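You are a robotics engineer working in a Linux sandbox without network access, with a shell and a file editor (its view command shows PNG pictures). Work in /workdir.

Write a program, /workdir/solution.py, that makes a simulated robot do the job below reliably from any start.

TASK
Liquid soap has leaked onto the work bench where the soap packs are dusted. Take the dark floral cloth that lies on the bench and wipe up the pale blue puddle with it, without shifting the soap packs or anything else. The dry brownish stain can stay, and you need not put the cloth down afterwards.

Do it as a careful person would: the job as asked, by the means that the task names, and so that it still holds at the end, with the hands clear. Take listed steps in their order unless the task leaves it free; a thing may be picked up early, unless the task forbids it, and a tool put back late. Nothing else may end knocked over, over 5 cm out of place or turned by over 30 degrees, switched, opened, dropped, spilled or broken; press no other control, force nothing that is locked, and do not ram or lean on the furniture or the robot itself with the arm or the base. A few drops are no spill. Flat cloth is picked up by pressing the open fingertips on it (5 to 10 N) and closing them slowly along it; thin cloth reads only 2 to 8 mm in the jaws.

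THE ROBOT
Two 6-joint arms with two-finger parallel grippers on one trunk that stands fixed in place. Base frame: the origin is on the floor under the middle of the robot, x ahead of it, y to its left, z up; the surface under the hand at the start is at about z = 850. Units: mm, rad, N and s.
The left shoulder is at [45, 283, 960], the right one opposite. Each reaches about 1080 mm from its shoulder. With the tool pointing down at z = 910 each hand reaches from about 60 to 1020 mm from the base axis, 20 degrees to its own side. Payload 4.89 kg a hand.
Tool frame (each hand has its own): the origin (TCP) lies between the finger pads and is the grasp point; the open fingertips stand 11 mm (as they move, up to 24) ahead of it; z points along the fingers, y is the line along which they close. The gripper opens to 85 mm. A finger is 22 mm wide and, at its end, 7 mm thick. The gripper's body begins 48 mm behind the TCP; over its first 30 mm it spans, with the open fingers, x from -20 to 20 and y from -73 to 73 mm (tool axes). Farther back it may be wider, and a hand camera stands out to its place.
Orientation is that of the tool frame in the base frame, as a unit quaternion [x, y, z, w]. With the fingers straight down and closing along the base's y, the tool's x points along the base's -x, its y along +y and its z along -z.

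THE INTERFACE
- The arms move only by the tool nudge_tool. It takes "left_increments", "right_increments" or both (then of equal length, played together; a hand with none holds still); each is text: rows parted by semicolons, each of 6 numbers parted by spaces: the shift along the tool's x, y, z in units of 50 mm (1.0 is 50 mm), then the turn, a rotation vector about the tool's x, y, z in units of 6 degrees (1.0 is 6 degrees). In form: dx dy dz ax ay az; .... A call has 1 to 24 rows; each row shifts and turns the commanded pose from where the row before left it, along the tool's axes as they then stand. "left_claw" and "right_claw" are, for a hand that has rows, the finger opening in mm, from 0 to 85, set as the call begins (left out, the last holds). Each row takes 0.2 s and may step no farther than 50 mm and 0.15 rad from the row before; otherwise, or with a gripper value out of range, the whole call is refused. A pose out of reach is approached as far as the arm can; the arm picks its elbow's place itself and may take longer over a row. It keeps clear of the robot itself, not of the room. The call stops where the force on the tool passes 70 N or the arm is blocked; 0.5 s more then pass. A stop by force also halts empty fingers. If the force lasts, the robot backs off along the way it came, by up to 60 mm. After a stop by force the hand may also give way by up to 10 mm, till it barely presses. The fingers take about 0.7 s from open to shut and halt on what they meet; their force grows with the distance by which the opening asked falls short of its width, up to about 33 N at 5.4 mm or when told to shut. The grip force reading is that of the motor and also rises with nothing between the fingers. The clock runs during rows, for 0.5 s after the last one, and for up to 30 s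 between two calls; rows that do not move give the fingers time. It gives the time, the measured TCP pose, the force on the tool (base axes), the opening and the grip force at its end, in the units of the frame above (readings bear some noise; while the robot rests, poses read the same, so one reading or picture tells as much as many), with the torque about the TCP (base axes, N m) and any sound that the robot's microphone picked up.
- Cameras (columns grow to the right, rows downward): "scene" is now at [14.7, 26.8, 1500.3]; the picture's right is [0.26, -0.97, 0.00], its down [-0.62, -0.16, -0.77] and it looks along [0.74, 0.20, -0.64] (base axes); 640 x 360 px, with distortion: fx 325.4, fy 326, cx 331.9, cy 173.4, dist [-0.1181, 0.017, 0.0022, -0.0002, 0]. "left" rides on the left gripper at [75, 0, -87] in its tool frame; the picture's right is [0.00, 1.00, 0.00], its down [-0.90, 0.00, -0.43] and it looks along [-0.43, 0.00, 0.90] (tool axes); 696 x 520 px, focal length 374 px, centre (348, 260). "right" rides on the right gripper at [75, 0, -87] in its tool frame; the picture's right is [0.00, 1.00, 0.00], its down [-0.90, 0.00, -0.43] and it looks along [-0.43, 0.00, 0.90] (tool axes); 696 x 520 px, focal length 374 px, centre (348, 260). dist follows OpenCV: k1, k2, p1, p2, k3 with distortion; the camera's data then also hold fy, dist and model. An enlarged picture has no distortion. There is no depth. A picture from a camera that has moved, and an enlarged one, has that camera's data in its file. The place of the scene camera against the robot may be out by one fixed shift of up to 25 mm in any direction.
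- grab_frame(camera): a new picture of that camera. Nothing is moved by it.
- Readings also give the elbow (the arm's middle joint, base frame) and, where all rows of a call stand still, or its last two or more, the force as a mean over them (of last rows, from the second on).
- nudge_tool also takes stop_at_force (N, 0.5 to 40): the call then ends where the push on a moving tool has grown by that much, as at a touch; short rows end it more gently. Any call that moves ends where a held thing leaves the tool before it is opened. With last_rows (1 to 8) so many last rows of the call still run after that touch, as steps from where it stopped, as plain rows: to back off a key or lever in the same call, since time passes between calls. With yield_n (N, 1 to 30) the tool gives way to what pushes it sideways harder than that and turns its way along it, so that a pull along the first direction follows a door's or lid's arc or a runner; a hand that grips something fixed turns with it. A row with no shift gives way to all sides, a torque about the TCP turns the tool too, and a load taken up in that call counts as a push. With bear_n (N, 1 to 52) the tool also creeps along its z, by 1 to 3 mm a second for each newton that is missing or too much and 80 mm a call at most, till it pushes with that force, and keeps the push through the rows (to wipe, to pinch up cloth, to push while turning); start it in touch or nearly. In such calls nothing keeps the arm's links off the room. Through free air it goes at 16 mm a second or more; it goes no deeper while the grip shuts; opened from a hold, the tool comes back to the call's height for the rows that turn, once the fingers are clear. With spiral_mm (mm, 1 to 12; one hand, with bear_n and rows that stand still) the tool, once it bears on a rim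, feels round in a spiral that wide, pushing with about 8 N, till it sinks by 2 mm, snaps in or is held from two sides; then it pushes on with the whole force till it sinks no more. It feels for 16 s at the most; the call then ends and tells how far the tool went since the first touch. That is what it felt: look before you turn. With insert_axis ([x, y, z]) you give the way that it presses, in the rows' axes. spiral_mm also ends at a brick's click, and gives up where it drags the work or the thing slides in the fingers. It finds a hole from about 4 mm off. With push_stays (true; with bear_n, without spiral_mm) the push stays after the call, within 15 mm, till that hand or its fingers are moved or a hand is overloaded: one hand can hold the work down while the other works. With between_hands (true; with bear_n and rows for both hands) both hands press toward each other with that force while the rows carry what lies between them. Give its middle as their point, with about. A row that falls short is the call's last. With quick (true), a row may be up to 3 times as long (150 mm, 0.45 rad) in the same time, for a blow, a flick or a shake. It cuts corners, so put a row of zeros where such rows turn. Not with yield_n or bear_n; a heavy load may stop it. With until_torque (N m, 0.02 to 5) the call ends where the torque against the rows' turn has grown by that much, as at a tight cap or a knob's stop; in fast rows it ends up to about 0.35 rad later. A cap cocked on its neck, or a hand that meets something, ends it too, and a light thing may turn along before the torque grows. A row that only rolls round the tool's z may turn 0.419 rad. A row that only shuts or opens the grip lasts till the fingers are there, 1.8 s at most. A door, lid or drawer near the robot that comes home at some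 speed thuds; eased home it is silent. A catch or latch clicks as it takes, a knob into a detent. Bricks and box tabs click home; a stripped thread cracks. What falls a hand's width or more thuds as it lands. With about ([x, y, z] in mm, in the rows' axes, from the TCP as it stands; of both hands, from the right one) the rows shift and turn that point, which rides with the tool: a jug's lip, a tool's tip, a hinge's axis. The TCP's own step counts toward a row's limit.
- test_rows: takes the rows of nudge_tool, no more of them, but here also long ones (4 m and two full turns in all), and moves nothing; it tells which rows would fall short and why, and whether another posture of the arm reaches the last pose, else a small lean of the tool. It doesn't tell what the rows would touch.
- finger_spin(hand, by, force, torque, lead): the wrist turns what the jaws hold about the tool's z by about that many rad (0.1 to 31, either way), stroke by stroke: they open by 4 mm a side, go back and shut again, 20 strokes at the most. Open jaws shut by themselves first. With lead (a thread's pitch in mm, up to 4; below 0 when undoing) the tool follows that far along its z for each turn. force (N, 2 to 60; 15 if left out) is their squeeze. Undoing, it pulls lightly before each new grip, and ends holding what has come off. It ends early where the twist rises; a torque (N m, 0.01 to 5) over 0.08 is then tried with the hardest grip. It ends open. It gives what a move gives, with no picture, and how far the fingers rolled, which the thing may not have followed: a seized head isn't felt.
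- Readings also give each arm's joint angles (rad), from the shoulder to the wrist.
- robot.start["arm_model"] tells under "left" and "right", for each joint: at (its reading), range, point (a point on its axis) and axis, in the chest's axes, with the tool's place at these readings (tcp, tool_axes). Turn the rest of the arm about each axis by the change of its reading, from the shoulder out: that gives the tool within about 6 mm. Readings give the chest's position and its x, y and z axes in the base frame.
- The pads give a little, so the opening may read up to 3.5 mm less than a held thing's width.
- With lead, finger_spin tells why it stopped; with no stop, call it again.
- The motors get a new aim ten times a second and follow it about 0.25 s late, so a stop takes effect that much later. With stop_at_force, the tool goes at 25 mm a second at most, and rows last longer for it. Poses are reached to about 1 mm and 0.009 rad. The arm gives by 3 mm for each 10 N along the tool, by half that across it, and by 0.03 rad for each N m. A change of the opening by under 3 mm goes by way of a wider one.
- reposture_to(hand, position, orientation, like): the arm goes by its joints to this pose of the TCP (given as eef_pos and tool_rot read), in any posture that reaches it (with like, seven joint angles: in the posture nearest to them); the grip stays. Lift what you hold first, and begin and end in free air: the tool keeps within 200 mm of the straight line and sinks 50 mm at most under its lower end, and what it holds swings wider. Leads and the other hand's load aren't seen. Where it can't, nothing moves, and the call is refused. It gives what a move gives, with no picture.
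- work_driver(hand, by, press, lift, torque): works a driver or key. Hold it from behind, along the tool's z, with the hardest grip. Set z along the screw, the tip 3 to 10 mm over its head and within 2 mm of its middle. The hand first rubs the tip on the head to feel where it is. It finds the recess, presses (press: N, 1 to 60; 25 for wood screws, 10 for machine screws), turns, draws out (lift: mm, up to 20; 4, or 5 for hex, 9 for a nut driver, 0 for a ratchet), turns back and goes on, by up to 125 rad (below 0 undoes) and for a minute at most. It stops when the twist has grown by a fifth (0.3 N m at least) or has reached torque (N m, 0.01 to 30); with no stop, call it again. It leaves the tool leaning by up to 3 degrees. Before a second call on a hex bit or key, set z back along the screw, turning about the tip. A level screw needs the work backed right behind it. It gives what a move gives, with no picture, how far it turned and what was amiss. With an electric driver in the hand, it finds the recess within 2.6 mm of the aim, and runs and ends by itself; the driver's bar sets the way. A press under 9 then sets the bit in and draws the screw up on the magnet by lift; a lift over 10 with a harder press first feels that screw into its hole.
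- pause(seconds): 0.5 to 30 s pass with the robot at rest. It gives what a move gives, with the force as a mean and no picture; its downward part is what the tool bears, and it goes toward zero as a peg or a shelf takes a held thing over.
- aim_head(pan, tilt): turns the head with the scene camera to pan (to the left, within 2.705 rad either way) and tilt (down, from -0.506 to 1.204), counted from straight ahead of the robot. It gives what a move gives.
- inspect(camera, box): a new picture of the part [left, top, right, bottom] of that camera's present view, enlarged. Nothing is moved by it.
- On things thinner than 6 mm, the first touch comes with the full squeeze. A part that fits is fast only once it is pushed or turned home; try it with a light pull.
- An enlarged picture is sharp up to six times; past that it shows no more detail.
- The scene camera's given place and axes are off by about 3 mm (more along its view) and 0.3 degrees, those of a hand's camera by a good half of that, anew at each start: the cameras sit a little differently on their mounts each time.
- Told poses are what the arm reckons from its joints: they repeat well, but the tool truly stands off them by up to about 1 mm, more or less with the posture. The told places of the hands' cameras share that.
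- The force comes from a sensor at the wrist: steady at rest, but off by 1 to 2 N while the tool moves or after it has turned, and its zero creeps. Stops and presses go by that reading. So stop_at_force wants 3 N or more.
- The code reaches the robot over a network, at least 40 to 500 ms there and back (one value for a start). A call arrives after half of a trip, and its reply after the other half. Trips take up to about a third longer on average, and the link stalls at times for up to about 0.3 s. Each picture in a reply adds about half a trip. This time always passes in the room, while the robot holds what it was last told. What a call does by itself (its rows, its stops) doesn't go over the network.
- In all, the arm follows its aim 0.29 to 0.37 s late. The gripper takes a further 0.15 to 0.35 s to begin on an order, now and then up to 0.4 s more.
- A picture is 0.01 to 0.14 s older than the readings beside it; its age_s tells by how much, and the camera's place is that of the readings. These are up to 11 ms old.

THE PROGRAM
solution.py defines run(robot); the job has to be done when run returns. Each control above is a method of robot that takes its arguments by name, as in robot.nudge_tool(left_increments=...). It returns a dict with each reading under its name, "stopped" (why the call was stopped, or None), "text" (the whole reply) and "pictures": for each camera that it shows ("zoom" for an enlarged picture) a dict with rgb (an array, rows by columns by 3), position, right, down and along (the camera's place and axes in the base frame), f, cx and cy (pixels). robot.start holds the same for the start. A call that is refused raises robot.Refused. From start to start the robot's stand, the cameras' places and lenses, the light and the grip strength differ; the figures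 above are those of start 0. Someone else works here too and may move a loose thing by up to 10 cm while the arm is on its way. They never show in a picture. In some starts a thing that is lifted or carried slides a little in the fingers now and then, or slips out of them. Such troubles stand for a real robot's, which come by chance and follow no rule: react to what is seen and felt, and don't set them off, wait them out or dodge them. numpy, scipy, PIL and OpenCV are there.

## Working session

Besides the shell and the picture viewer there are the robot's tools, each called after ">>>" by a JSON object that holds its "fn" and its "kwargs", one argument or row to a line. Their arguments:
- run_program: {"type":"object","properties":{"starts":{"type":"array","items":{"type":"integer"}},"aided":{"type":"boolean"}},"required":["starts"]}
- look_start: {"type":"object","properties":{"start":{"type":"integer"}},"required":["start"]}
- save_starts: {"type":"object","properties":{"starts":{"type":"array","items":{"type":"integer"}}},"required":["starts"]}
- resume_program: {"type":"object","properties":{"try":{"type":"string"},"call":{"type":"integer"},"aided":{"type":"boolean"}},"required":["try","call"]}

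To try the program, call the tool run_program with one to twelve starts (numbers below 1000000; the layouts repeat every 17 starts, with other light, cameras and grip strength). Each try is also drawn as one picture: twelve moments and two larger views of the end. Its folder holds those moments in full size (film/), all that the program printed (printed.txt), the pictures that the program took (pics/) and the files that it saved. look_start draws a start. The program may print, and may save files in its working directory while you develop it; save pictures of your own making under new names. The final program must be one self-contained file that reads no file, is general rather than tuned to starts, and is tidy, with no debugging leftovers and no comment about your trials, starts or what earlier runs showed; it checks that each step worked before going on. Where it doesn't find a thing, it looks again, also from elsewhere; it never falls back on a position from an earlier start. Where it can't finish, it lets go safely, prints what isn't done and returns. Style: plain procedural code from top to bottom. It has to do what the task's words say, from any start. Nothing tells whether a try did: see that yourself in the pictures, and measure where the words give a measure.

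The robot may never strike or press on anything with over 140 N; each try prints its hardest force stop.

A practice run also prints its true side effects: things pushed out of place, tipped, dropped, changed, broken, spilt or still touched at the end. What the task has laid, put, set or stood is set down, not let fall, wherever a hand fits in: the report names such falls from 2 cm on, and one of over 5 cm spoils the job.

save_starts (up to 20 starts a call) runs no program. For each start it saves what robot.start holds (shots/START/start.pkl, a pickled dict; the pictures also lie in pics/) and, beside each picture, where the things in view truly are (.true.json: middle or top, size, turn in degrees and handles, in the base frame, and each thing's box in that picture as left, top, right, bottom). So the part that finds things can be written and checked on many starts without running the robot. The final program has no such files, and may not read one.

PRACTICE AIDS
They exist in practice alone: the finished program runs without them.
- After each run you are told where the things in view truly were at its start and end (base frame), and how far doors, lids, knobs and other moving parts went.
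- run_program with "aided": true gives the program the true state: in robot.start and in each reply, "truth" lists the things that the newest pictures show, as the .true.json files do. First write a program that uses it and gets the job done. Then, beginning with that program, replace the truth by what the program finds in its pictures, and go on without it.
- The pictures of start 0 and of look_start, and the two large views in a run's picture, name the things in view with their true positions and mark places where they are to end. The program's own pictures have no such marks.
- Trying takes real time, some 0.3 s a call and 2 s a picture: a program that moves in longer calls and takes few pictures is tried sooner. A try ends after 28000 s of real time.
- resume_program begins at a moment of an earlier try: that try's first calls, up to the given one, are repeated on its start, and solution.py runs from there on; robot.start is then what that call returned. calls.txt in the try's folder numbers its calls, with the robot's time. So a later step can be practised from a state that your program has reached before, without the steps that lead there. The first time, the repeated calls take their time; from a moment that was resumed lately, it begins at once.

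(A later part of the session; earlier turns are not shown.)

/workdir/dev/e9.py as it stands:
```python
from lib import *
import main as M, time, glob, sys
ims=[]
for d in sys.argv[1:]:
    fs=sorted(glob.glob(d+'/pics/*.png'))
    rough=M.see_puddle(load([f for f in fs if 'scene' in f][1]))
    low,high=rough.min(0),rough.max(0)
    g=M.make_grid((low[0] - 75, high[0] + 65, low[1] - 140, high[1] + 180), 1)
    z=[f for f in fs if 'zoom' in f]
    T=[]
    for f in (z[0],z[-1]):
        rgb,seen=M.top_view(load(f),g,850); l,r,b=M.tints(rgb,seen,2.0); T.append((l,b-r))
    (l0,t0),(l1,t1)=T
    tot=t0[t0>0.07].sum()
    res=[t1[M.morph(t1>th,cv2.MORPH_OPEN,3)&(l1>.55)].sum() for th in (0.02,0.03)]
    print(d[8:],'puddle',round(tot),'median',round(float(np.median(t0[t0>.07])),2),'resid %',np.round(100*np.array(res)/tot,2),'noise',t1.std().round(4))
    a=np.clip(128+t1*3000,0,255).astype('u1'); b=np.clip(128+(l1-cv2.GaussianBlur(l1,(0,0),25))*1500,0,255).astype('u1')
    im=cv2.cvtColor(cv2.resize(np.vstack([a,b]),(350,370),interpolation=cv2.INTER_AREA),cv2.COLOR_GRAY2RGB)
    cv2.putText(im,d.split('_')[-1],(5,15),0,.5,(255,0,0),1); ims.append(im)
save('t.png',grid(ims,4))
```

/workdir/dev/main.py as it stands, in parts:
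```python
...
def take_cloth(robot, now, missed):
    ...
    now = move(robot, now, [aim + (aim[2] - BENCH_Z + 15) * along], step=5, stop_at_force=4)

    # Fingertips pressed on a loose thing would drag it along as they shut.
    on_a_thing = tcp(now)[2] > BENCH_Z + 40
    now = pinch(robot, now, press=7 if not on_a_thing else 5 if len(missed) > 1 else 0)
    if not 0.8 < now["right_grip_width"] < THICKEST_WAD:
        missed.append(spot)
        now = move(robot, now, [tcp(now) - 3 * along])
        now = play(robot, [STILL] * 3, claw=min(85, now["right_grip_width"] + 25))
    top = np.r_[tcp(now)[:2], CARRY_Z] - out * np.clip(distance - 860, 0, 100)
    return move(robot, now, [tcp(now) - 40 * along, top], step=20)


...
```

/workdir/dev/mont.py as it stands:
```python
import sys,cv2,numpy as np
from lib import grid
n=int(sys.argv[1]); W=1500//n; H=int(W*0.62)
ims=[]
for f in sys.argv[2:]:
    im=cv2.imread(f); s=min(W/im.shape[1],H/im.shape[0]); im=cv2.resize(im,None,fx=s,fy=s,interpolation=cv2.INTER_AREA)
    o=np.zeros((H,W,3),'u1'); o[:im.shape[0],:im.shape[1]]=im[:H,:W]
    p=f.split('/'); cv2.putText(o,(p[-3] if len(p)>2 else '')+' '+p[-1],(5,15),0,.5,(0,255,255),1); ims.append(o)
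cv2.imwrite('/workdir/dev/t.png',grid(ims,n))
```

View /workdir/dev/t.png

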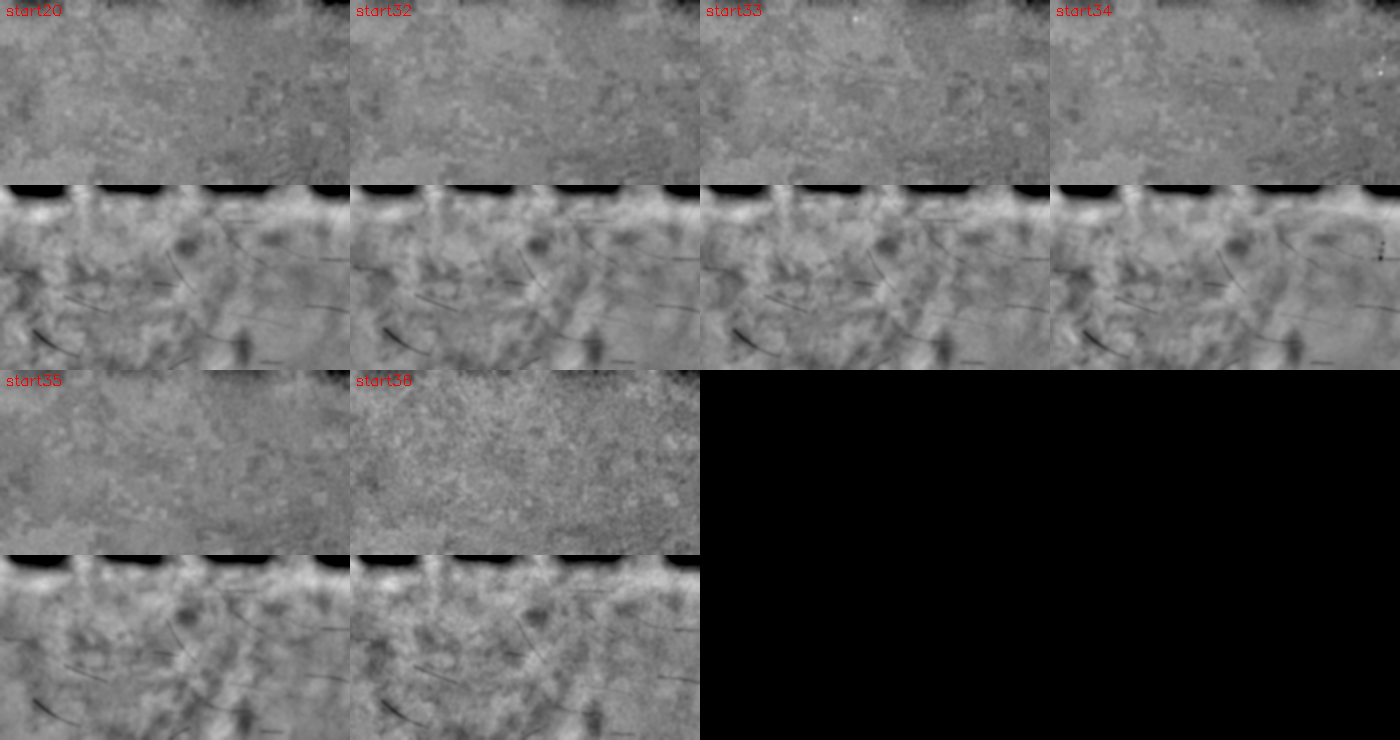

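```bash
cd /workdir/dev && python3 - <<'EOF'
s=open('main.py').read()
s=s.replace('claw=min(85, now["right_grip_width"] + 25))','claw=min(85, now["right_grip_width"] + 40))')
open('main.py','w').write(s)
EOF
cp main.py ../solution.py && cp main.py main_v3.py && cd .. && python3 -c "import solution" && grep -nE "open\(|truth|HOOK|print|trial|start" solution.py
```

```text
221:    way = np.asarray(place[:2]) - np.asarray(robot.start["arm_model"]["right"]["point"][0][:2])
449:            print(f"Not done: the {hand} arm is blocked, so nothing was wiped.")
454:        print("Not done: no pale blue puddle was found, so nothing was wiped.")
500:                print("Done: the puddle is wiped up.")
504:        print("The robot refused a call:", refusal)
510:    print("Not done: the bench was wiped, but was not seen to be free of soap." if passes
```

>>> {"fn": "run_program", "kwargs": {
  "starts": [137,482,1009,2563,7741,15820,33307,68214,120455,345678,654321,987001]
}}

```text
start 137: the program ran to its end; ended at 170 s after 62 calls; force stops 0; side effects: none; picture: runs/012_start137/film.png
truly, at the start (base frame, mm): spare floral cloth middle [865.0, 54.0, 854.0], its own corners [[978.0, -52.0, 855.0], [967.0, 160.0, 856.0], [767.0, 154.0, 853.0], [779.0, -59.0, 853.0]], 100% lying open; sticky herbal soap pack middle [630.0, -180.0, 878.0], turned 90.0 degrees; dusty aqua soap pack middle [620.0, -50.0, 878.0], turned 90.0 degrees; dusty rose soap pack middle [630.0, 195.0, 879.0], turned 90.0 degrees; dusty lemon soap pack middle [640.0, 80.0, 878.0], turned 90.0 degrees; shelf care card middle [570.0, -370.0, 850.0], turned -90.0 degrees; spray bottle trigger middle [874.0, 237.0, 1075.0], turned to -0.0 degrees (shut 0.0, open 20.0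); wad of shrink film middle [750.0, 253.0, 855.0], its own corners [[733.0, 241.0, 850.0], [768.0, 284.0, 858.0], [777.0, 262.0, 859.0], [725.0, 222.0, 852.0]], 24% lying open; kitchen scale tare button middle [814.0, -225.0, 869.0], slid to -0.0 (shut 0.0, open 2.0); spray bottle middle [840.0, 250.0, 985.0], turned 160.0 degrees; scan key middle [750.0, -420.0, 879.0], slid to -0.0 (shut 0.0, open 2.0); self-inking stamp middle [570.0, -520.0, 894.0], turned -90.0 degrees; stamp's sprung foot middle [570.0, -520.0, 869.0], slid to -0.0 (shut 0.0, open 12.0); kitchen scale middle [900.0, -170.0, 859.0], turned -90.0 degrees
truly, at the end (base frame, mm): spare floral cloth middle [418.0, -214.0, 865.0], its own corners [[419.0, -293.0, 867.0], [483.0, -235.0, 856.0], [376.0, -231.0, 854.0], [367.0, -216.0, 854.0]], 37% lying open; dusty aqua soap pack middle [620.0, -50.0, 878.0], turned 90.0 degrees; dusty lemon soap pack middle [640.0, 80.0, 878.0], turned 90.0 degrees; dusty rose soap pack middle [630.0, 195.0, 879.0], turned 90.0 degrees; sticky herbal soap pack middle [630.0, -180.0, 878.0], turned 90.0 degrees; herbal soap pack middle [800.0, 480.0, 890.0], turned 180.0 degrees; plastic crate middle [810.0, 480.0, 935.0], turned -180.0 degrees; wad of shrink film middle [750.0, 253.0, 855.0], its own corners [[733.0, 241.0, 850.0], [768.0, 284.0, 858.0], [777.0, 262.0, 859.0], [725.0, 222.0, 852.0]], 24% lying open
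truly, parts that move: spray bottle trigger turns from 0 (shut) to 20 (open) degrees: -0 at the start, -0 to -0 on the way, -0 at the end; kitchen scale tare button slides from 0 (shut) to 2 (open) mm: -0 at the start, -0 to -0 on the way, -0 at the end; scan key slides from 0 (shut) to 2 (open) mm: -0 at the start, -0 to -0 on the way, -0 at the end; stamp's sprung foot slides from 0 (shut) to 12 (open) mm: -0 at the start, -0 to -0 on the way, -0 at the end
Done: the puddle is wiped up.

start 482: the program ran to its end; ended at 164 s after 62 calls; force stops 0; side effects: none; picture: runs/012_start482/film.png
truly, at the start (base frame, mm): spare floral cloth middle [915.0, -46.0, 854.0], its own corners [[1028.0, -152.0, 855.0], [1017.0, 60.0, 856.0], [817.0, 54.0, 853.0], [829.0, -159.0, 853.0]], 100% lying open; dusty rose soap pack middle [680.0, 95.0, 879.0], turned 90.0 degrees; sticky herbal soap pack middle [680.0, -280.0, 878.0], turned 90.0 degrees; dusty aqua soap pack middle [670.0, -150.0, 878.0], turned 90.0 degrees; dusty lemon soap pack middle [690.0, -20.0, 878.0], turned 90.0 degrees; wad of shrink film middle [800.0, 153.0, 855.0], its own corners [[783.0, 141.0, 850.0], [818.0, 184.0, 858.0], [827.0, 162.0, 859.0], [775.0, 122.0, 852.0]], 24% lying open; shelf care card middle [620.0, -470.0, 850.0], turned -90.0 degrees; spray bottle middle [890.0, 150.0, 985.0], turned 160.0 degrees; spray bottle trigger middle [924.0, 137.0, 1075.0], turned to -0.0 degrees (shut 0.0, open 20.0); kitchen scale tare button middle [864.0, -325.0, 869.0], slid to -0.0 (shut 0.0, open 2.0); scan key middle [800.0, -520.0, 879.0], slid to -0.0 (shut 0.0, open 2.0); self-inking stamp middle [620.0, -620.0, 894.0], turned -90.0 degrees; plastic crate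 middle [860.0, 380.0, 935.0], turned -180.0 degrees; herbal soap pack middle [850.0, 380.0, 890.0], turned 180.0 degrees; stamp's sprung foot middle [620.0, -620.0, 869.0], slid to -0.0 (shut 0.0, open 12.0)
truly, at the end (base frame, mm): spare floral cloth middle [468.0, -303.0, 867.0], its own corners [[496.0, -375.0, 857.0], [527.0, -321.0, 856.0], [444.0, -316.0, 852.0], [394.0, -341.0, 853.0]], 34% lying open; dusty aqua soap pack middle [670.0, -150.0, 878.0], turned 90.0 degrees; dusty lemon soap pack middle [690.0, -20.0, 878.0], turned 90.0 degrees; dusty rose soap pack middle [680.0, 95.0, 879.0], turned 90.0 degrees; sticky herbal soap pack middle [680.0, -280.0, 878.0], turned 90.0 degrees
truly, parts that move: spray bottle trigger turns from 0 (shut) to 20 (open) degrees: -0 at the start, -0 to -0 on the way, -0 at the end; kitchen scale tare button slides from 0 (shut) to 2 (open) mm: -0 at the start, -0 to -0 on the way, -0 at the end; scan key slides from 0 (shut) to 2 (open) mm: -0 at the start, -0 to -0 on the way, -0 at the end; stamp's sprung foot slides from 0 (shut) to 12 (open) mm: -0 at the start, -0 to -0 on the way, -0 at the end
Done: the puddle is wiped up.

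start 1009: the program ran to its end; ended at 149 s after 62 calls; force stops 0; side effects: none; picture: runs/012_start1009/film.png
truly, at the start (base frame, mm): spare floral cloth middle [915.0, -46.0, 854.0], its own corners [[1028.0, -152.0, 855.0], [1017.0, 60.0, 856.0], [817.0, 54.0, 853.0], [829.0, -159.0, 853.0]], 100% lying open; sticky herbal soap pack middle [680.0, -280.0, 878.0], turned 90.0 degrees; dusty rose soap pack middle [680.0, 95.0, 879.0], turned 90.0 degrees; dusty aqua soap pack middle [670.0, -150.0, 878.0], turned 90.0 degrees; shelf care card middle [620.0, -470.0, 850.0], turned -90.0 degrees; dusty lemon soap pack middle [690.0, -20.0, 878.0], turned 90.0 degrees; wad of shrink film middle [800.0, 153.0, 855.0], its own corners [[783.0, 141.0, 850.0], [818.0, 184.0, 858.0], [827.0, 162.0, 859.0], [775.0, 122.0, 852.0]], 24% lying open; spray bottle middle [890.0, 150.0, 985.0], turned 160.0 degrees; self-inking stamp middle [620.0, -620.0, 894.0], turned -90.0 degrees; kitchen scale tare button middle [864.0, -325.0, 869.0], slid to -0.0 (shut 0.0, open 2.0); stamp's sprung foot middle [620.0, -620.0, 869.0], slid to -0.0 (shut 0.0, open 12.0); plastic crate middle [860.0, 380.0, 935.0], turned -180.0 degrees; herbal soap pack middle [850.0, 380.0, 890.0], turned 180.0 degrees
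truly, at the end (base frame, mm): spare floral cloth middle [469.0, -299.0, 870.0], its own corners [[487.0, -383.0, 856.0], [515.0, -305.0, 855.0], [443.0, -282.0, 853.0], [431.0, -374.0, 852.0]], 30% lying open; dusty aqua soap pack middle [670.0, -150.0, 878.0], turned 90.0 degrees; dusty lemon soap pack middle [690.0, -20.0, 878.0], turned 90.0 degrees; dusty rose soap pack middle [680.0, 95.0, 879.0], turned 90.0 degrees; sticky herbal soap pack middle [680.0, -280.0, 878.0], turned 90.0 degrees
truly, parts that move: kitchen scale tare button slides from 0 (shut) to 2 (open) mm: -0 at the start, -0 to -0 on the way, -0 at the end; stamp's sprung foot slides from 0 (shut) to 12 (open) mm: -0 at the start, -0 to -0 on the way, -0 at the end; spray bottle trigger turns from 0 (shut) to 20 (open) degrees: -0 at the start, -0 to -0 on the way, -0 at the end
Done: the puddle is wiped up.

start 2563: the program ran to its end; ended at 154 s after 62 calls; force stops 0; side effects: none; picture: runs/012_start2563/film.png
truly, at the start (base frame, mm): spare floral cloth middle [865.0, 4.0, 854.0], its own corners [[978.0, -101.0, 855.0], [967.0, 111.0, 856.0], [767.0, 104.0, 853.0], [779.0, -109.0, 853.0]], 100% lying open; sticky herbal soap pack middle [630.0, -230.0, 878.0], turned 90.0 degrees; kitchen scale tare button middle [814.0, -275.0, 869.0], slid to -0.0 (shut 0.0, open 2.0); spray bottle trigger middle [874.0, 188.0, 1075.0], turned to -0.0 degrees (shut 0.0, open 20.0); spray bottle middle [840.0, 200.0, 985.0], turned 160.0 degrees; dusty rose soap pack middle [630.0, 145.0, 879.0], turned 90.0 degrees; shelf care card middle [570.0, -420.0, 850.0], turned -90.0 degrees; dusty aqua soap pack middle [620.0, -100.0, 878.0], turned 90.0 degrees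; scan key middle [750.0, -470.0, 879.0], slid to -0.0 (shut 0.0, open 2.0); plastic crate middle [810.0, 430.0, 935.0], turned -180.0 degrees; wad of shrink film middle [749.0, 203.0, 855.0], its own corners [[733.0, 192.0, 850.0], [768.0, 234.0, 858.0], [777.0, 212.0, 859.0], [725.0, 172.0, 852.0]], 24% lying open; herbal soap pack middle [800.0, 430.0, 890.0], turned -180.0 degrees; price checker middle [838.0, -470.0, 950.0], turned 90.0 degrees; kitchen scale middle [900.0, -220.0, 859.0], turned -90.0 degrees; self-inking stamp middle [570.0, -570.0, 894.0], turned -90.0 degrees; dusty lemon soap pack middle [640.0, 30.0, 878.0], turned 90.0 degrees
truly, at the end (base frame, mm): spare floral cloth middle [422.0, -241.0, 864.0], its own corners [[461.0, -327.0, 861.0], [470.0, -269.0, 853.0], [365.0, -231.0, 852.0], [360.0, -281.0, 859.0]], 38% lying open; dusty aqua soap pack middle [620.0, -100.0, 878.0], turned 90.0 degrees; dusty lemon soap pack middle [640.0, 30.0, 878.0], turned 90.0 degrees; dusty rose soap pack middle [630.0, 145.0, 879.0], turned 90.0 degrees; sticky herbal soap pack middle [630.0, -230.0, 878.0], turned 90.0 degrees; herbal soap pack middle [800.0, 430.0, 890.0], turned -180.0 degrees; plastic crate middle [810.0, 430.0, 935.0], turned -180.0 degrees
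truly, parts that move: kitchen scale tare button slides from 0 (shut) to 2 (open) mm: -0 at the start, -0 to -0 on the way, -0 at the end; spray bottle trigger turns from 0 (shut) to 20 (open) degrees: -0 at the start, -0 to -0 on the way, -0 at the end; scan key slides from 0 (shut) to 2 (open) mm: -0 at the start, -0 to -0 on the way, -0 at the end; stamp's sprung foot slides from 0 (shut) to 12 (open) mm: -0 at the start, -0 to -0 on the way, -0 at the end
Done: the puddle is wiped up.

start 7741: the program ran to its end; ended at 168 s after 64 calls; force stops 0; side effects: none; picture: runs/012_start7741/film.png
truly, at the start (base frame, mm): spare floral cloth middle [915.0, -46.0, 854.0], its own corners [[1028.0, -152.0, 855.0], [1017.0, 60.0, 856.0], [817.0, 54.0, 853.0], [829.0, -159.0, 853.0]], 100% lying open; dusty rose soap pack middle [680.0, 95.0, 879.0], turned 90.0 degrees; sticky herbal soap pack middle [680.0, -280.0, 878.0], turned 90.0 degrees; dusty aqua soap pack middle [670.0, -150.0, 878.0], turned 90.0 degrees; dusty lemon soap pack middle [690.0, -20.0, 878.0], turned 90.0 degrees; shelf care card middle [620.0, -470.0, 850.0], turned -90.0 degrees; wad of shrink film middle [800.0, 153.0, 855.0], its own corners [[783.0, 141.0, 850.0], [818.0, 184.0, 858.0], [827.0, 162.0, 859.0], [775.0, 122.0, 852.0]], 24% lying open; spray bottle middle [890.0, 150.0, 985.0], turned 160.0 degrees; spray bottle trigger middle [924.0, 137.0, 1075.0], turned to -0.0 degrees (shut 0.0, open 20.0); plastic crate middle [860.0, 380.0, 935.0], turned -180.0 degrees; herbal soap pack middle [850.0, 380.0, 890.0], turned 180.0 degrees
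truly, at the end (base frame, mm): spare floral cloth middle [473.0, -311.0, 869.0], its own corners [[500.0, -375.0, 855.0], [537.0, -342.0, 859.0], [449.0, -318.0, 853.0], [410.0, -356.0, 853.0]], 32% lying open; dusty aqua soap pack middle [670.0, -150.0, 878.0], turned 90.0 degrees; dusty lemon soap pack middle [690.0, -20.0, 878.0], turned 90.0 degrees; dusty rose soap pack middle [680.0, 95.0, 879.0], turned 90.0 degrees; sticky herbal soap pack middle [680.0, -280.0, 878.0], turned 90.0 degrees
truly, parts that move: spray bottle trigger turns from 0 (shut) to 20 (open) degrees: -0 at the start, -0 to -0 on the way, -0 at the end; stamp's sprung foot slides from 0 (shut) to 12 (open) mm: -0 at the start, -0 to -0 on the way, -0 at the end; kitchen scale tare button slides from 0 (shut) to 2 (open) mm: -0 at the start, -0 to -0 on the way, -0 at the end
Done: the puddle is wiped up.

start 15820: the program ran to its end; ended at 151 s after 62 calls; force stops 0; side effects: none; picture: runs/012_start15820/film.png
truly, at the start (base frame, mm): spare floral cloth middle [865.0, 54.0, 854.0], its own corners [[978.0, -52.0, 855.0], [967.0, 160.0, 856.0], [767.0, 154.0, 853.0], [779.0, -59.0, 853.0]], 100% lying open; sticky herbal soap pack middle [630.0, -180.0, 878.0], turned 90.0 degrees; dusty aqua soap pack middle [620.0, -50.0, 878.0], turned 90.0 degrees; dusty rose soap pack middle [630.0, 195.0, 879.0], turned 90.0 degrees; shelf care card middle [570.0, -370.0, 850.0], turned -90.0 degrees; dusty lemon soap pack middle [640.0, 80.0, 878.0], turned 90.0 degrees; wad of shrink film middle [750.0, 253.0, 855.0], its own corners [[733.0, 241.0, 850.0], [768.0, 284.0, 858.0], [777.0, 262.0, 859.0], [725.0, 222.0, 852.0]], 24% lying open; kitchen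 scale tare button middle [814.0, -225.0, 869.0], slid to -0.0 (shut 0.0, open 2.0); spray bottle middle [840.0, 250.0, 985.0], turned 160.0 degrees; self-inking stamp middle [570.0, -520.0, 894.0], turned -90.0 degrees; scan key middle [750.0, -420.0, 879.0], slid to -0.0 (shut 0.0, open 2.0); spray bottle trigger middle [874.0, 237.0, 1075.0], turned to -0.0 degrees (shut 0.0, open 20.0); stamp's sprung foot middle [570.0, -520.0, 869.0], slid to -0.0 (shut 0.0, open 12.0); plastic crate middle [810.0, 480.0, 935.0], turned -180.0 degrees; herbal soap pack middle [800.0, 480.0, 890.0], turned 180.0 degrees; kitchen scale middle [900.0, -170.0, 859.0], turned -90.0 degrees
truly, at the end (base frame, mm): spare floral cloth middle [419.0, -217.0, 866.0], its own corners [[402.0, -274.0, 854.0], [481.0, -234.0, 856.0], [380.0, -252.0, 853.0], [378.0, -220.0, 853.0]], 32% lying open; dusty aqua soap pack middle [620.0, -50.0, 878.0], turned 90.0 degrees; dusty lemon soap pack middle [640.0, 80.0, 878.0], turned 90.0 degrees; dusty rose soap pack middle [630.0, 195.0, 879.0], turned 90.0 degrees; sticky herbal soap pack middle [630.0, -180.0, 878.0], turned 90.0 degrees; herbal soap pack middle [800.0, 480.0, 890.0], turned 180.0 degrees; plastic crate middle [810.0, 480.0, 935.0], turned -180.0 degrees; wad of shrink film middle [750.0, 253.0, 855.0], its own corners [[733.0, 241.0, 850.0], [768.0, 284.0, 858.0], [777.0, 262.0, 859.0], [725.0, 222.0, 852.0]], 24% lying open
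truly, parts that move: kitchen scale tare button slides from 0 (shut) to 2 (open) mm: -0 at the start, -0 to -0 on the way, -0 at the end; scan key slides from 0 (shut) to 2 (open) mm: -0 at the start, -0 to -0 on the way, -0 at the end; spray bottle trigger turns from 0 (shut) to 20 (open) degrees: -0 at the start, -0 to -0 on the way, -0 at the end; stamp's sprung foot slides from 0 (shut) to 12 (open) mm: -0 at the start, -0 to -0 on the way, -0 at the end
Done: the puddle is wiped up.

start 33307: the program ran to its end; ended at 195 s after 64 calls; force stops 0; side effects: none; picture: runs/012_start33307/film.png
truly, at the start (base frame, mm): spare floral cloth middle [865.0, 54.0, 854.0], its own corners [[978.0, -52.0, 855.0], [967.0, 160.0, 856.0], [767.0, 154.0, 853.0], [779.0, -59.0, 853.0]], 100% lying open; sticky herbal soap pack middle [630.0, -180.0, 878.0], turned 90.0 degrees; dusty rose soap pack middle [630.0, 195.0, 879.0], turned 90.0 degrees; dusty aqua soap pack middle [620.0, -50.0, 878.0], turned 90.0 degrees; shelf care card middle [570.0, -370.0, 850.0], turned -90.0 degrees; kitchen scale tare button middle [814.0, -225.0, 869.0], slid to -0.0 (shut 0.0, open 2.0); dusty lemon soap pack middle [640.0, 80.0, 878.0], turned 90.0 degrees; scan key middle [750.0, -420.0, 879.0], slid to -0.0 (shut 0.0, open 2.0); wad of shrink film middle [750.0, 253.0, 855.0], its own corners [[733.0, 241.0, 850.0], [768.0, 284.0, 858.0], [777.0, 262.0, 859.0], [725.0, 222.0, 852.0]], 24% lying open; spray bottle middle [840.0, 250.0, 985.0], turned 160.0 degrees; spray bottle trigger middle [874.0, 237.0, 1075.0], turned to -0.0 degrees (shut 0.0, open 20.0); self-inking stamp middle [570.0, -520.0, 894.0], turned -90.0 degrees; kitchen scale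 middle [900.0, -170.0, 859.0], turned -90.0 degrees; price checker middle [838.0, -420.0, 950.0], turned 90.0 degrees; stamp's sprung foot middle [570.0, -520.0, 869.0], slid to -0.0 (shut 0.0, open 12.0); plastic crate middle [810.0, 480.0, 935.0], turned -180.0 degrees
truly, at the end (base frame, mm): spare floral cloth middle [420.0, -217.0, 872.0], its own corners [[435.0, -226.0, 853.0], [445.0, -250.0, 857.0], [378.0, -191.0, 857.0], [354.0, -250.0, 853.0]], 26% lying open; dusty aqua soap pack middle [620.0, -50.0, 878.0], turned 90.0 degrees; dusty lemon soap pack middle [640.0, 80.0, 878.0], turned 90.0 degrees; dusty rose soap pack middle [630.0, 195.0, 879.0], turned 90.0 degrees; sticky herbal soap pack middle [630.0, -180.0, 878.0], turned 90.0 degrees; herbal soap pack middle [800.0, 480.0, 890.0], turned 180.0 degrees; plastic crate middle [810.0, 480.0, 935.0], turned -180.0 degrees; wad of shrink film middle [750.0, 253.0, 855.0], its own corners [[733.0, 241.0, 850.0], [768.0, 284.0, 858.0], [777.0, 262.0, 859.0], [725.0, 222.0, 852.0]], 24% lying open
truly, parts that move: kitchen scale tare button slides from 0 (shut) to 2 (open) mm: -0 at the start, -0 to -0 on the way, -0 at the end; scan key slides from 0 (shut) to 2 (open) mm: -0 at the start, -0 to -0 on the way, -0 at the end; spray bottle trigger turns from 0 (shut) to 20 (open) degrees: -0 at the start, -0 to -0 on the way, -0 at the end; stamp's sprung foot slides from 0 (shut) to 12 (open) mm: -0 at the start, -0 to -0 on the way, -0 at the end
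Done: the puddle is wiped up.

start 68214: the program ran to its end; ended at 171 s after 62 calls; force stops 0; side effects: none; picture: runs/012_start68214/film.png
truly, at the start (base frame, mm): spare floral cloth middle [865.0, 54.0, 854.0], its own corners [[978.0, -52.0, 855.0], [967.0, 160.0, 856.0], [767.0, 154.0, 853.0], [779.0, -59.0, 853.0]], 100% lying open; sticky herbal soap pack middle [630.0, -180.0, 878.0], turned 90.0 degrees; dusty aqua soap pack middle [620.0, -50.0, 878.0], turned 90.0 degrees; shelf care card middle [570.0, -370.0, 850.0], turned -90.0 degrees; dusty rose soap pack middle [630.0, 195.0, 879.0], turned 90.0 degrees; kitchen scale tare button middle [814.0, -225.0, 869.0], slid to -0.0 (shut 0.0, open 2.0); dusty lemon soap pack middle [640.0, 80.0, 878.0], turned 90.0 degrees; scan key middle [750.0, -420.0, 879.0], slid to -0.0 (shut 0.0, open 2.0); self-inking stamp middle [570.0, -520.0, 894.0], turned -90.0 degrees; spray bottle trigger middle [874.0, 237.0, 1075.0], turned to -0.0 degrees (shut 0.0, open 20.0); kitchen scale middle [900.0, -170.0, 859.0], turned -90.0 degrees; wad of shrink film middle [750.0, 253.0, 855.0], its own corners [[733.0, 241.0, 850.0], [768.0, 284.0, 858.0], [777.0, 262.0, 859.0], [725.0, 222.0, 852.0]], 24% lying open; stamp's sprung foot middle [570.0, -520.0, 869.0], slid to -0.0 (shut 0.0, open 12.0); spray bottle middle [840.0, 250.0, 985.0], turned 160.0 degrees; price checker middle [838.0, -420.0, 950.0], turned 90.0 degrees
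truly, at the end (base frame, mm): spare floral cloth middle [426.0, -205.0, 865.0], its own corners [[444.0, -256.0, 863.0], [523.0, -224.0, 863.0], [364.0, -207.0, 853.0], [348.0, -238.0, 857.0]], 34% lying open; dusty aqua soap pack middle [620.0, -50.0, 878.0], turned 90.0 degrees; dusty lemon soap pack middle [640.0, 80.0, 878.0], turned 90.0 degrees; dusty rose soap pack middle [630.0, 195.0, 879.0], turned 90.0 degrees; sticky herbal soap pack middle [630.0, -180.0, 878.0], turned 90.0 degrees; herbal soap pack middle [800.0, 480.0, 890.0], turned 180.0 degrees; plastic crate middle [810.0, 480.0, 935.0], turned -180.0 degrees; wad of shrink film middle [750.0, 253.0, 855.0], its own corners [[733.0, 241.0, 850.0], [768.0, 284.0, 858.0], [777.0, 262.0, 859.0], [725.0, 222.0, 852.0]], 24% lying open
truly, parts that move: kitchen scale tare button slides from 0 (shut) to 2 (open) mm: -0 at the start, -0 to -0 on the way, -0 at the end; scan key slides from 0 (shut) to 2 (open) mm: -0 at the start, -0 to -0 on the way, -0 at the end; spray bottle trigger turns from 0 (shut) to 20 (open) degrees: -0 at the start, -0 to -0 on the way, -0 at the end; stamp's sprung foot slides from 0 (shut) to 12 (open) mm: -0 at the start, -0 to -0 on the way, -0 at the end
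Done: the puddle is wiped up.

start 120455: the program ran to its end; ended at 170 s after 64 calls; force stops 0; side effects: none; picture: runs/012_start120455/film.png
truly, at the start (base frame, mm): spare floral cloth middle [865.0, 54.0, 854.0], its own corners [[978.0, -52.0, 855.0], [967.0, 160.0, 856.0], [767.0, 154.0, 853.0], [779.0, -59.0, 853.0]], 100% lying open; dusty rose soap pack middle [630.0, 195.0, 879.0], turned 90.0 degrees; wad of shrink film middle [750.0, 253.0, 855.0], its own corners [[733.0, 241.0, 850.0], [768.0, 284.0, 858.0], [777.0, 262.0, 859.0], [725.0, 222.0, 852.0]], 24% lying open; spray bottle middle [840.0, 250.0, 985.0], turned 160.0 degrees; dusty lemon soap pack middle [640.0, 80.0, 878.0], turned 90.0 degrees; sticky herbal soap pack middle [630.0, -180.0, 878.0], turned 90.0 degrees; spray bottle trigger middle [874.0, 237.0, 1075.0], turned to -0.0 degrees (shut 0.0, open 20.0); dusty aqua soap pack middle [620.0, -50.0, 878.0], turned 90.0 degrees; plastic crate middle [810.0, 480.0, 935.0], turned -180.0 degrees; herbal soap pack middle [800.0, 480.0, 890.0], turned 180.0 degrees; shelf care card middle [570.0, -370.0, 850.0], turned -90.0 degrees; kitchen scale tare button middle [814.0, -225.0, 869.0], slid to -0.0 (shut 0.0, open 2.0); aqua soap pack middle [900.0, 480.0, 890.0], turned -180.0 degrees; scan key middle [750.0, -420.0, 879.0], slid to -0.0 (shut 0.0, open 2.0); self-inking stamp middle [570.0, -520.0, 894.0], turned -90.0 degrees; stamp's sprung foot middle [570.0, -520.0, 869.0], slid to -0.0 (shut 0.0, open 12.0)
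truly, at the end (base frame, mm): spare floral cloth middle [417.0, -207.0, 870.0], its own corners [[420.0, -243.0, 852.0], [479.0, -224.0, 852.0], [396.0, -190.0, 853.0], [344.0, -254.0, 853.0]], 27% lying open; dusty aqua soap pack middle [620.0, -50.0, 878.0], turned 90.0 degrees; dusty lemon soap pack middle [640.0, 80.0, 878.0], turned 90.0 degrees; dusty rose soap pack middle [630.0, 195.0, 879.0], turned 90.0 degrees; sticky herbal soap pack middle [630.0, -180.0, 878.0], turned 90.0 degrees; herbal soap pack middle [800.0, 480.0, 890.0], turned 180.0 degrees; plastic crate middle [810.0, 480.0, 935.0], turned -180.0 degrees; wad of shrink film middle [750.0, 253.0, 855.0], its own corners [[733.0, 241.0, 850.0], [768.0, 284.0, 858.0], [777.0, 262.0, 859.0], [725.0, 222.0, 852.0]], 24% lying open
truly, parts that move: spray bottle trigger turns from 0 (shut) to 20 (open) degrees: -0 at the start, -0 to -0 on the way, -0 at the end; kitchen scale tare button slides from 0 (shut) to 2 (open) mm: -0 at the start, -0 to -0 on the way, -0 at the end; scan key slides from 0 (shut) to 2 (open) mm: -0 at the start, -0 to -0 on the way, -0 at the end; stamp's sprung foot slides from 0 (shut) to 12 (open) mm: -0 at the start, -0 to -0 on the way, -0 at the end
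Done: the puddle is wiped up.

start 345678: the program ran to its end; ended at 154 s after 63 calls; force stops 0; side effects: none; picture: runs/012_start345678/film.png
truly, at the start (base frame, mm): spare floral cloth middle [915.0, -46.0, 854.0], its own corners [[1028.0, -152.0, 855.0], [1017.0, 60.0, 856.0], [817.0, 54.0, 853.0], [829.0, -159.0, 853.0]], 100% lying open; sticky herbal soap pack middle [680.0, -280.0, 878.0], turned 90.0 degrees; dusty aqua soap pack middle [670.0, -150.0, 878.0], turned 90.0 degrees; dusty rose soap pack middle [680.0, 95.0, 879.0], turned 90.0 degrees; shelf care card middle [620.0, -470.0, 850.0], turned -90.0 degrees; dusty lemon soap pack middle [690.0, -20.0, 878.0], turned 90.0 degrees; kitchen scale tare button middle [864.0, -325.0, 869.0], slid to -0.0 (shut 0.0, open 2.0); spray bottle trigger middle [924.0, 137.0, 1075.0], turned to -0.0 degrees (shut 0.0, open 20.0); wad of shrink film middle [800.0, 153.0, 855.0], its own corners [[783.0, 141.0, 850.0], [818.0, 184.0, 858.0], [827.0, 162.0, 859.0], [775.0, 122.0, 852.0]], 24% lying open; self-inking stamp middle [620.0, -620.0, 894.0], turned -90.0 degrees; spray bottle middle [890.0, 150.0, 985.0], turned 160.0 degrees; stamp's sprung foot middle [620.0, -620.0, 869.0], slid to -0.0 (shut 0.0, open 12.0)
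truly, at the end (base frame, mm): spare floral cloth middle [471.0, -326.0, 870.0], its own corners [[496.0, -350.0, 857.0], [530.0, -367.0, 862.0], [438.0, -316.0, 857.0], [393.0, -342.0, 854.0]], 29% lying open; dusty aqua soap pack middle [670.0, -150.0, 878.0], turned 90.0 degrees; dusty lemon soap pack middle [690.0, -20.0, 878.0], turned 90.0 degrees; dusty rose soap pack middle [680.0, 95.0, 879.0], turned 90.0 degrees; sticky herbal soap pack middle [680.0, -280.0, 878.0], turned 90.0 degrees
truly, parts that move: kitchen scale tare button slides from 0 (shut) to 2 (open) mm: -0 at the start, -0 to -0 on the way, -0 at the end; spray bottle trigger turns from 0 (shut) to 20 (open) degrees: -0 at the start, -0 to -0 on the way, -0 at the end; stamp's sprung foot slides from 0 (shut) to 12 (open) mm: -0 at the start, -0 to -0 on the way, -0 at the end; scan key slides from 0 (shut) to 2 (open) mm: -0 at the start, -0 to -0 on the way, -0 at the end
Done: the puddle is wiped up.

start 654321: the program ran to its end; ended at 154 s after 63 calls; force stops 0; side effects: none; picture: runs/012_start654321/film.png
truly, at the start (base frame, mm): spare floral cloth middle [865.0, 4.0, 854.0], its own corners [[978.0, -102.0, 855.0], [967.0, 110.0, 856.0], [767.0, 104.0, 853.0], [779.0, -109.0, 853.0]], 100% lying open; dusty rose soap pack middle [630.0, 145.0, 879.0], turned 90.0 degrees; wad of shrink film middle [750.0, 203.0, 855.0], its own corners [[733.0, 191.0, 850.0], [768.0, 234.0, 858.0], [777.0, 212.0, 859.0], [725.0, 172.0, 852.0]], 24% lying open; spray bottle middle [840.0, 200.0, 985.0], turned 160.0 degrees; spray bottle trigger middle [874.0, 187.0, 1075.0], turned to -0.0 degrees (shut 0.0, open 20.0); sticky herbal soap pack middle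 [630.0, -230.0, 878.0], turned 90.0 degrees; dusty lemon soap pack middle [640.0, 30.0, 878.0], turned 90.0 degrees; plastic crate middle [810.0, 430.0, 935.0], turned -180.0 degrees; herbal soap pack middle [800.0, 430.0, 890.0], turned 180.0 degrees; dusty aqua soap pack middle [620.0, -100.0, 878.0], turned 90.0 degrees; shelf care card middle [570.0, -420.0, 850.0], turned -90.0 degrees; aqua soap pack middle [900.0, 430.0, 890.0], turned -180.0 degrees; self-inking stamp middle [570.0, -570.0, 894.0], turned -90.0 degrees; stamp's sprung foot middle [570.0, -570.0, 869.0], slid to -0.0 (shut 0.0, open 12.0); kitchen scale tare button middle [814.0, -275.0, 869.0], slid to -0.0 (shut 0.0, open 2.0)
truly, at the end (base frame, mm): spare floral cloth middle [419.0, -250.0, 870.0], its own corners [[438.0, -316.0, 854.0], [464.0, -256.0, 853.0], [402.0, -232.0, 853.0], [379.0, -319.0, 853.0]], 27% lying open; dusty aqua soap pack middle [620.0, -100.0, 878.0], turned 90.0 degrees; dusty lemon soap pack middle [640.0, 30.0, 878.0], turned 90.0 degrees; dusty rose soap pack middle [630.0, 145.0, 879.0], turned 90.0 degrees; sticky herbal soap pack middle [630.0, -230.0, 878.0], turned 90.0 degrees; herbal soap pack middle [800.0, 430.0, 890.0], turned 180.0 degrees; plastic crate middle [810.0, 430.0, 935.0], turned -180.0 degrees
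truly, parts that move: spray bottle trigger turns from 0 (shut) to 20 (open) degrees: -0 at the start, -0 to -0 on the way, -0 at the end; stamp's sprung foot slides from 0 (shut) to 12 (open) mm: -0 at the start, -0 to -0 on the way, -0 at the end; kitchen scale tare button slides from 0 (shut) to 2 (open) mm: -0 at the start, -0 to -0 on the way, -0 at the end
Done: the puddle is wiped up.

start 987001: the program ran to its end; ended at 161 s after 62 calls; force stops 0; side effects: none; picture: runs/012_start987001/film.png
truly, at the start (base frame, mm): spare floral cloth middle [865.0, 4.0, 854.0], its own corners [[978.0, -102.0, 855.0], [967.0, 110.0, 856.0], [767.0, 104.0, 853.0], [779.0, -109.0, 853.0]], 100% lying open; sticky herbal soap pack middle [630.0, -230.0, 878.0], turned 90.0 degrees; dusty rose soap pack middle [630.0, 145.0, 879.0], turned 90.0 degrees; spray bottle trigger middle [874.0, 187.0, 1075.0], turned to -0.0 degrees (shut 0.0, open 20.0); spray bottle middle [840.0, 200.0, 985.0], turned 160.0 degrees; wad of shrink film middle [750.0, 203.0, 855.0], its own corners [[733.0, 191.0, 850.0], [768.0, 234.0, 858.0], [777.0, 212.0, 859.0], [725.0, 172.0, 852.0]], 24% lying open; plastic crate middle [810.0, 430.0, 935.0], turned -180.0 degrees; herbal soap pack middle [800.0, 430.0, 890.0], turned 180.0 degrees; dusty aqua soap pack middle [620.0, -100.0, 878.0], turned 90.0 degrees; kitchen scale tare button middle [814.0, -275.0, 869.0], slid to -0.0 (shut 0.0, open 2.0); shelf care card middle [570.0, -420.0, 850.0], turned -90.0 degrees; dusty lemon soap pack middle [640.0, 30.0, 878.0], turned 90.0 degrees; scan key middle [750.0, -470.0, 879.0], slid to -0.0 (shut 0.0, open 2.0); aqua soap pack middle [900.0, 430.0, 890.0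], turned -180.0 degrees; kitchen scale middle [900.0, -220.0, 859.0], turned -90.0 degrees; self-inking stamp middle [570.0, -570.0, 894.0], turned -90.0 degrees
truly, at the end (base frame, mm): spare floral cloth middle [417.0, -268.0, 870.0], its own corners [[442.0, -326.0, 853.0], [460.0, -273.0, 854.0], [387.0, -264.0, 856.0], [368.0, -343.0, 853.0]], 29% lying open; dusty aqua soap pack middle [620.0, -100.0, 878.0], turned 90.0 degrees; dusty lemon soap pack middle [640.0, 30.0, 878.0], turned 90.0 degrees; dusty rose soap pack middle [630.0, 145.0, 879.0], turned 90.0 degrees; sticky herbal soap pack middle [630.0, -230.0, 878.0], turned 90.0 degrees; herbal soap pack middle [800.0, 430.0, 890.0], turned 180.0 degrees; plastic crate middle [810.0, 430.0, 935.0], turned -180.0 degrees
truly, parts that move: spray bottle trigger turns from 0 (shut) to 20 (open) degrees: -0 at the start, -0 to -0 on the way, -0 at the end; kitchen scale tare button slides from 0 (shut) to 2 (open) mm: -0 at the start, -0 to -0 on the way, -0 at the end; scan key slides from 0 (shut) to 2 (open) mm: -0 at the start, -0 to -0 on the way, -0 at the end; stamp's sprung foot slides from 0 (shut) to 12 (open) mm: -0 at the start, -0 to -0 on the way, -0 at the end
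Done: the puddle is wiped up.
```

```bash
cd /workdir/dev && python3 e9.py ../runs/012_start* && cp t.png t2.png && python3 mont.py 4 $(for d in ../runs/012_start*; do ls $d/pics/*right.png | tail -1; done) && for d in ../runs/012_start*; do echo $d $(ls $d/pics/*zoom.png | wc -l) $(ls $d/pics/*right.png | wc -l); done; cmp main.py ../solution.py && echo same
```

```text
012_start1009 puddle 2057 median 0.22 resid % [0.01 0.  ] noise 0.0057
012_start120455 puddle 2294 median 0.24 resid % [0. 0.] noise 0.0057
012_start137 puddle 2273 median 0.23 resid % [0. 0.] noise 0.0049
012_start15820 puddle 2334 median 0.24 resid % [0. 0.] noise 0.0052
012_start2563 puddle 1968 median 0.23 resid % [0. 0.] noise 0.0048
012_start33307 puddle 2361 median 0.24 resid % [0. 0.] noise 0.005
012_start345678 puddle 2033 median 0.23 resid % [0. 0.] noise 0.005
012_start482 puddle 1954 median 0.21 resid % [0.01 0.  ] noise 0.0056
012_start654321 puddle 2014 median 0.23 resid % [0. 0.] noise 0.0052
012_start68214 puddle 2170 median 0.22 resid % [0. 0.] noise 0.005
012_start7741 puddle 2195 median 0.25 resid % [0. 0.] noise 0.0056
012_start987001 puddle 1928 median 0.22 resid % [0. 0.] noise 0.0053
../runs/012_start1009 3 9
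../runs/012_start120455 3 9
../runs/012_start137 3 9
../runs/012_start15820 3 9
../runs/012_start2563 3 9
../runs/012_start33307 3 9
../runs/012_start345678 3 9
../runs/012_start482 3 9
../runs/012_start654321 3 9
../runs/012_start68214 3 9
../runs/012_start7741 3 9
../runs/012_start987001 3 9
same
```

View /workdir/dev/t.png

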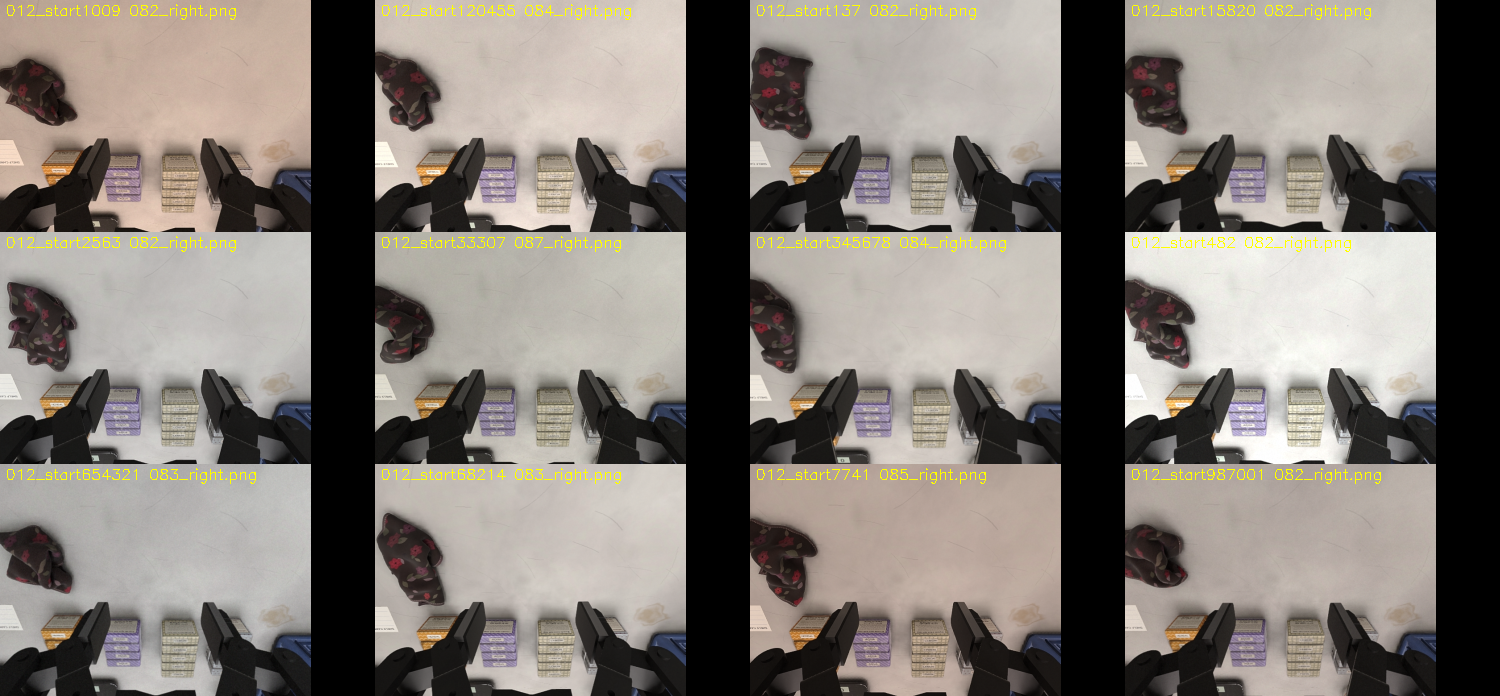

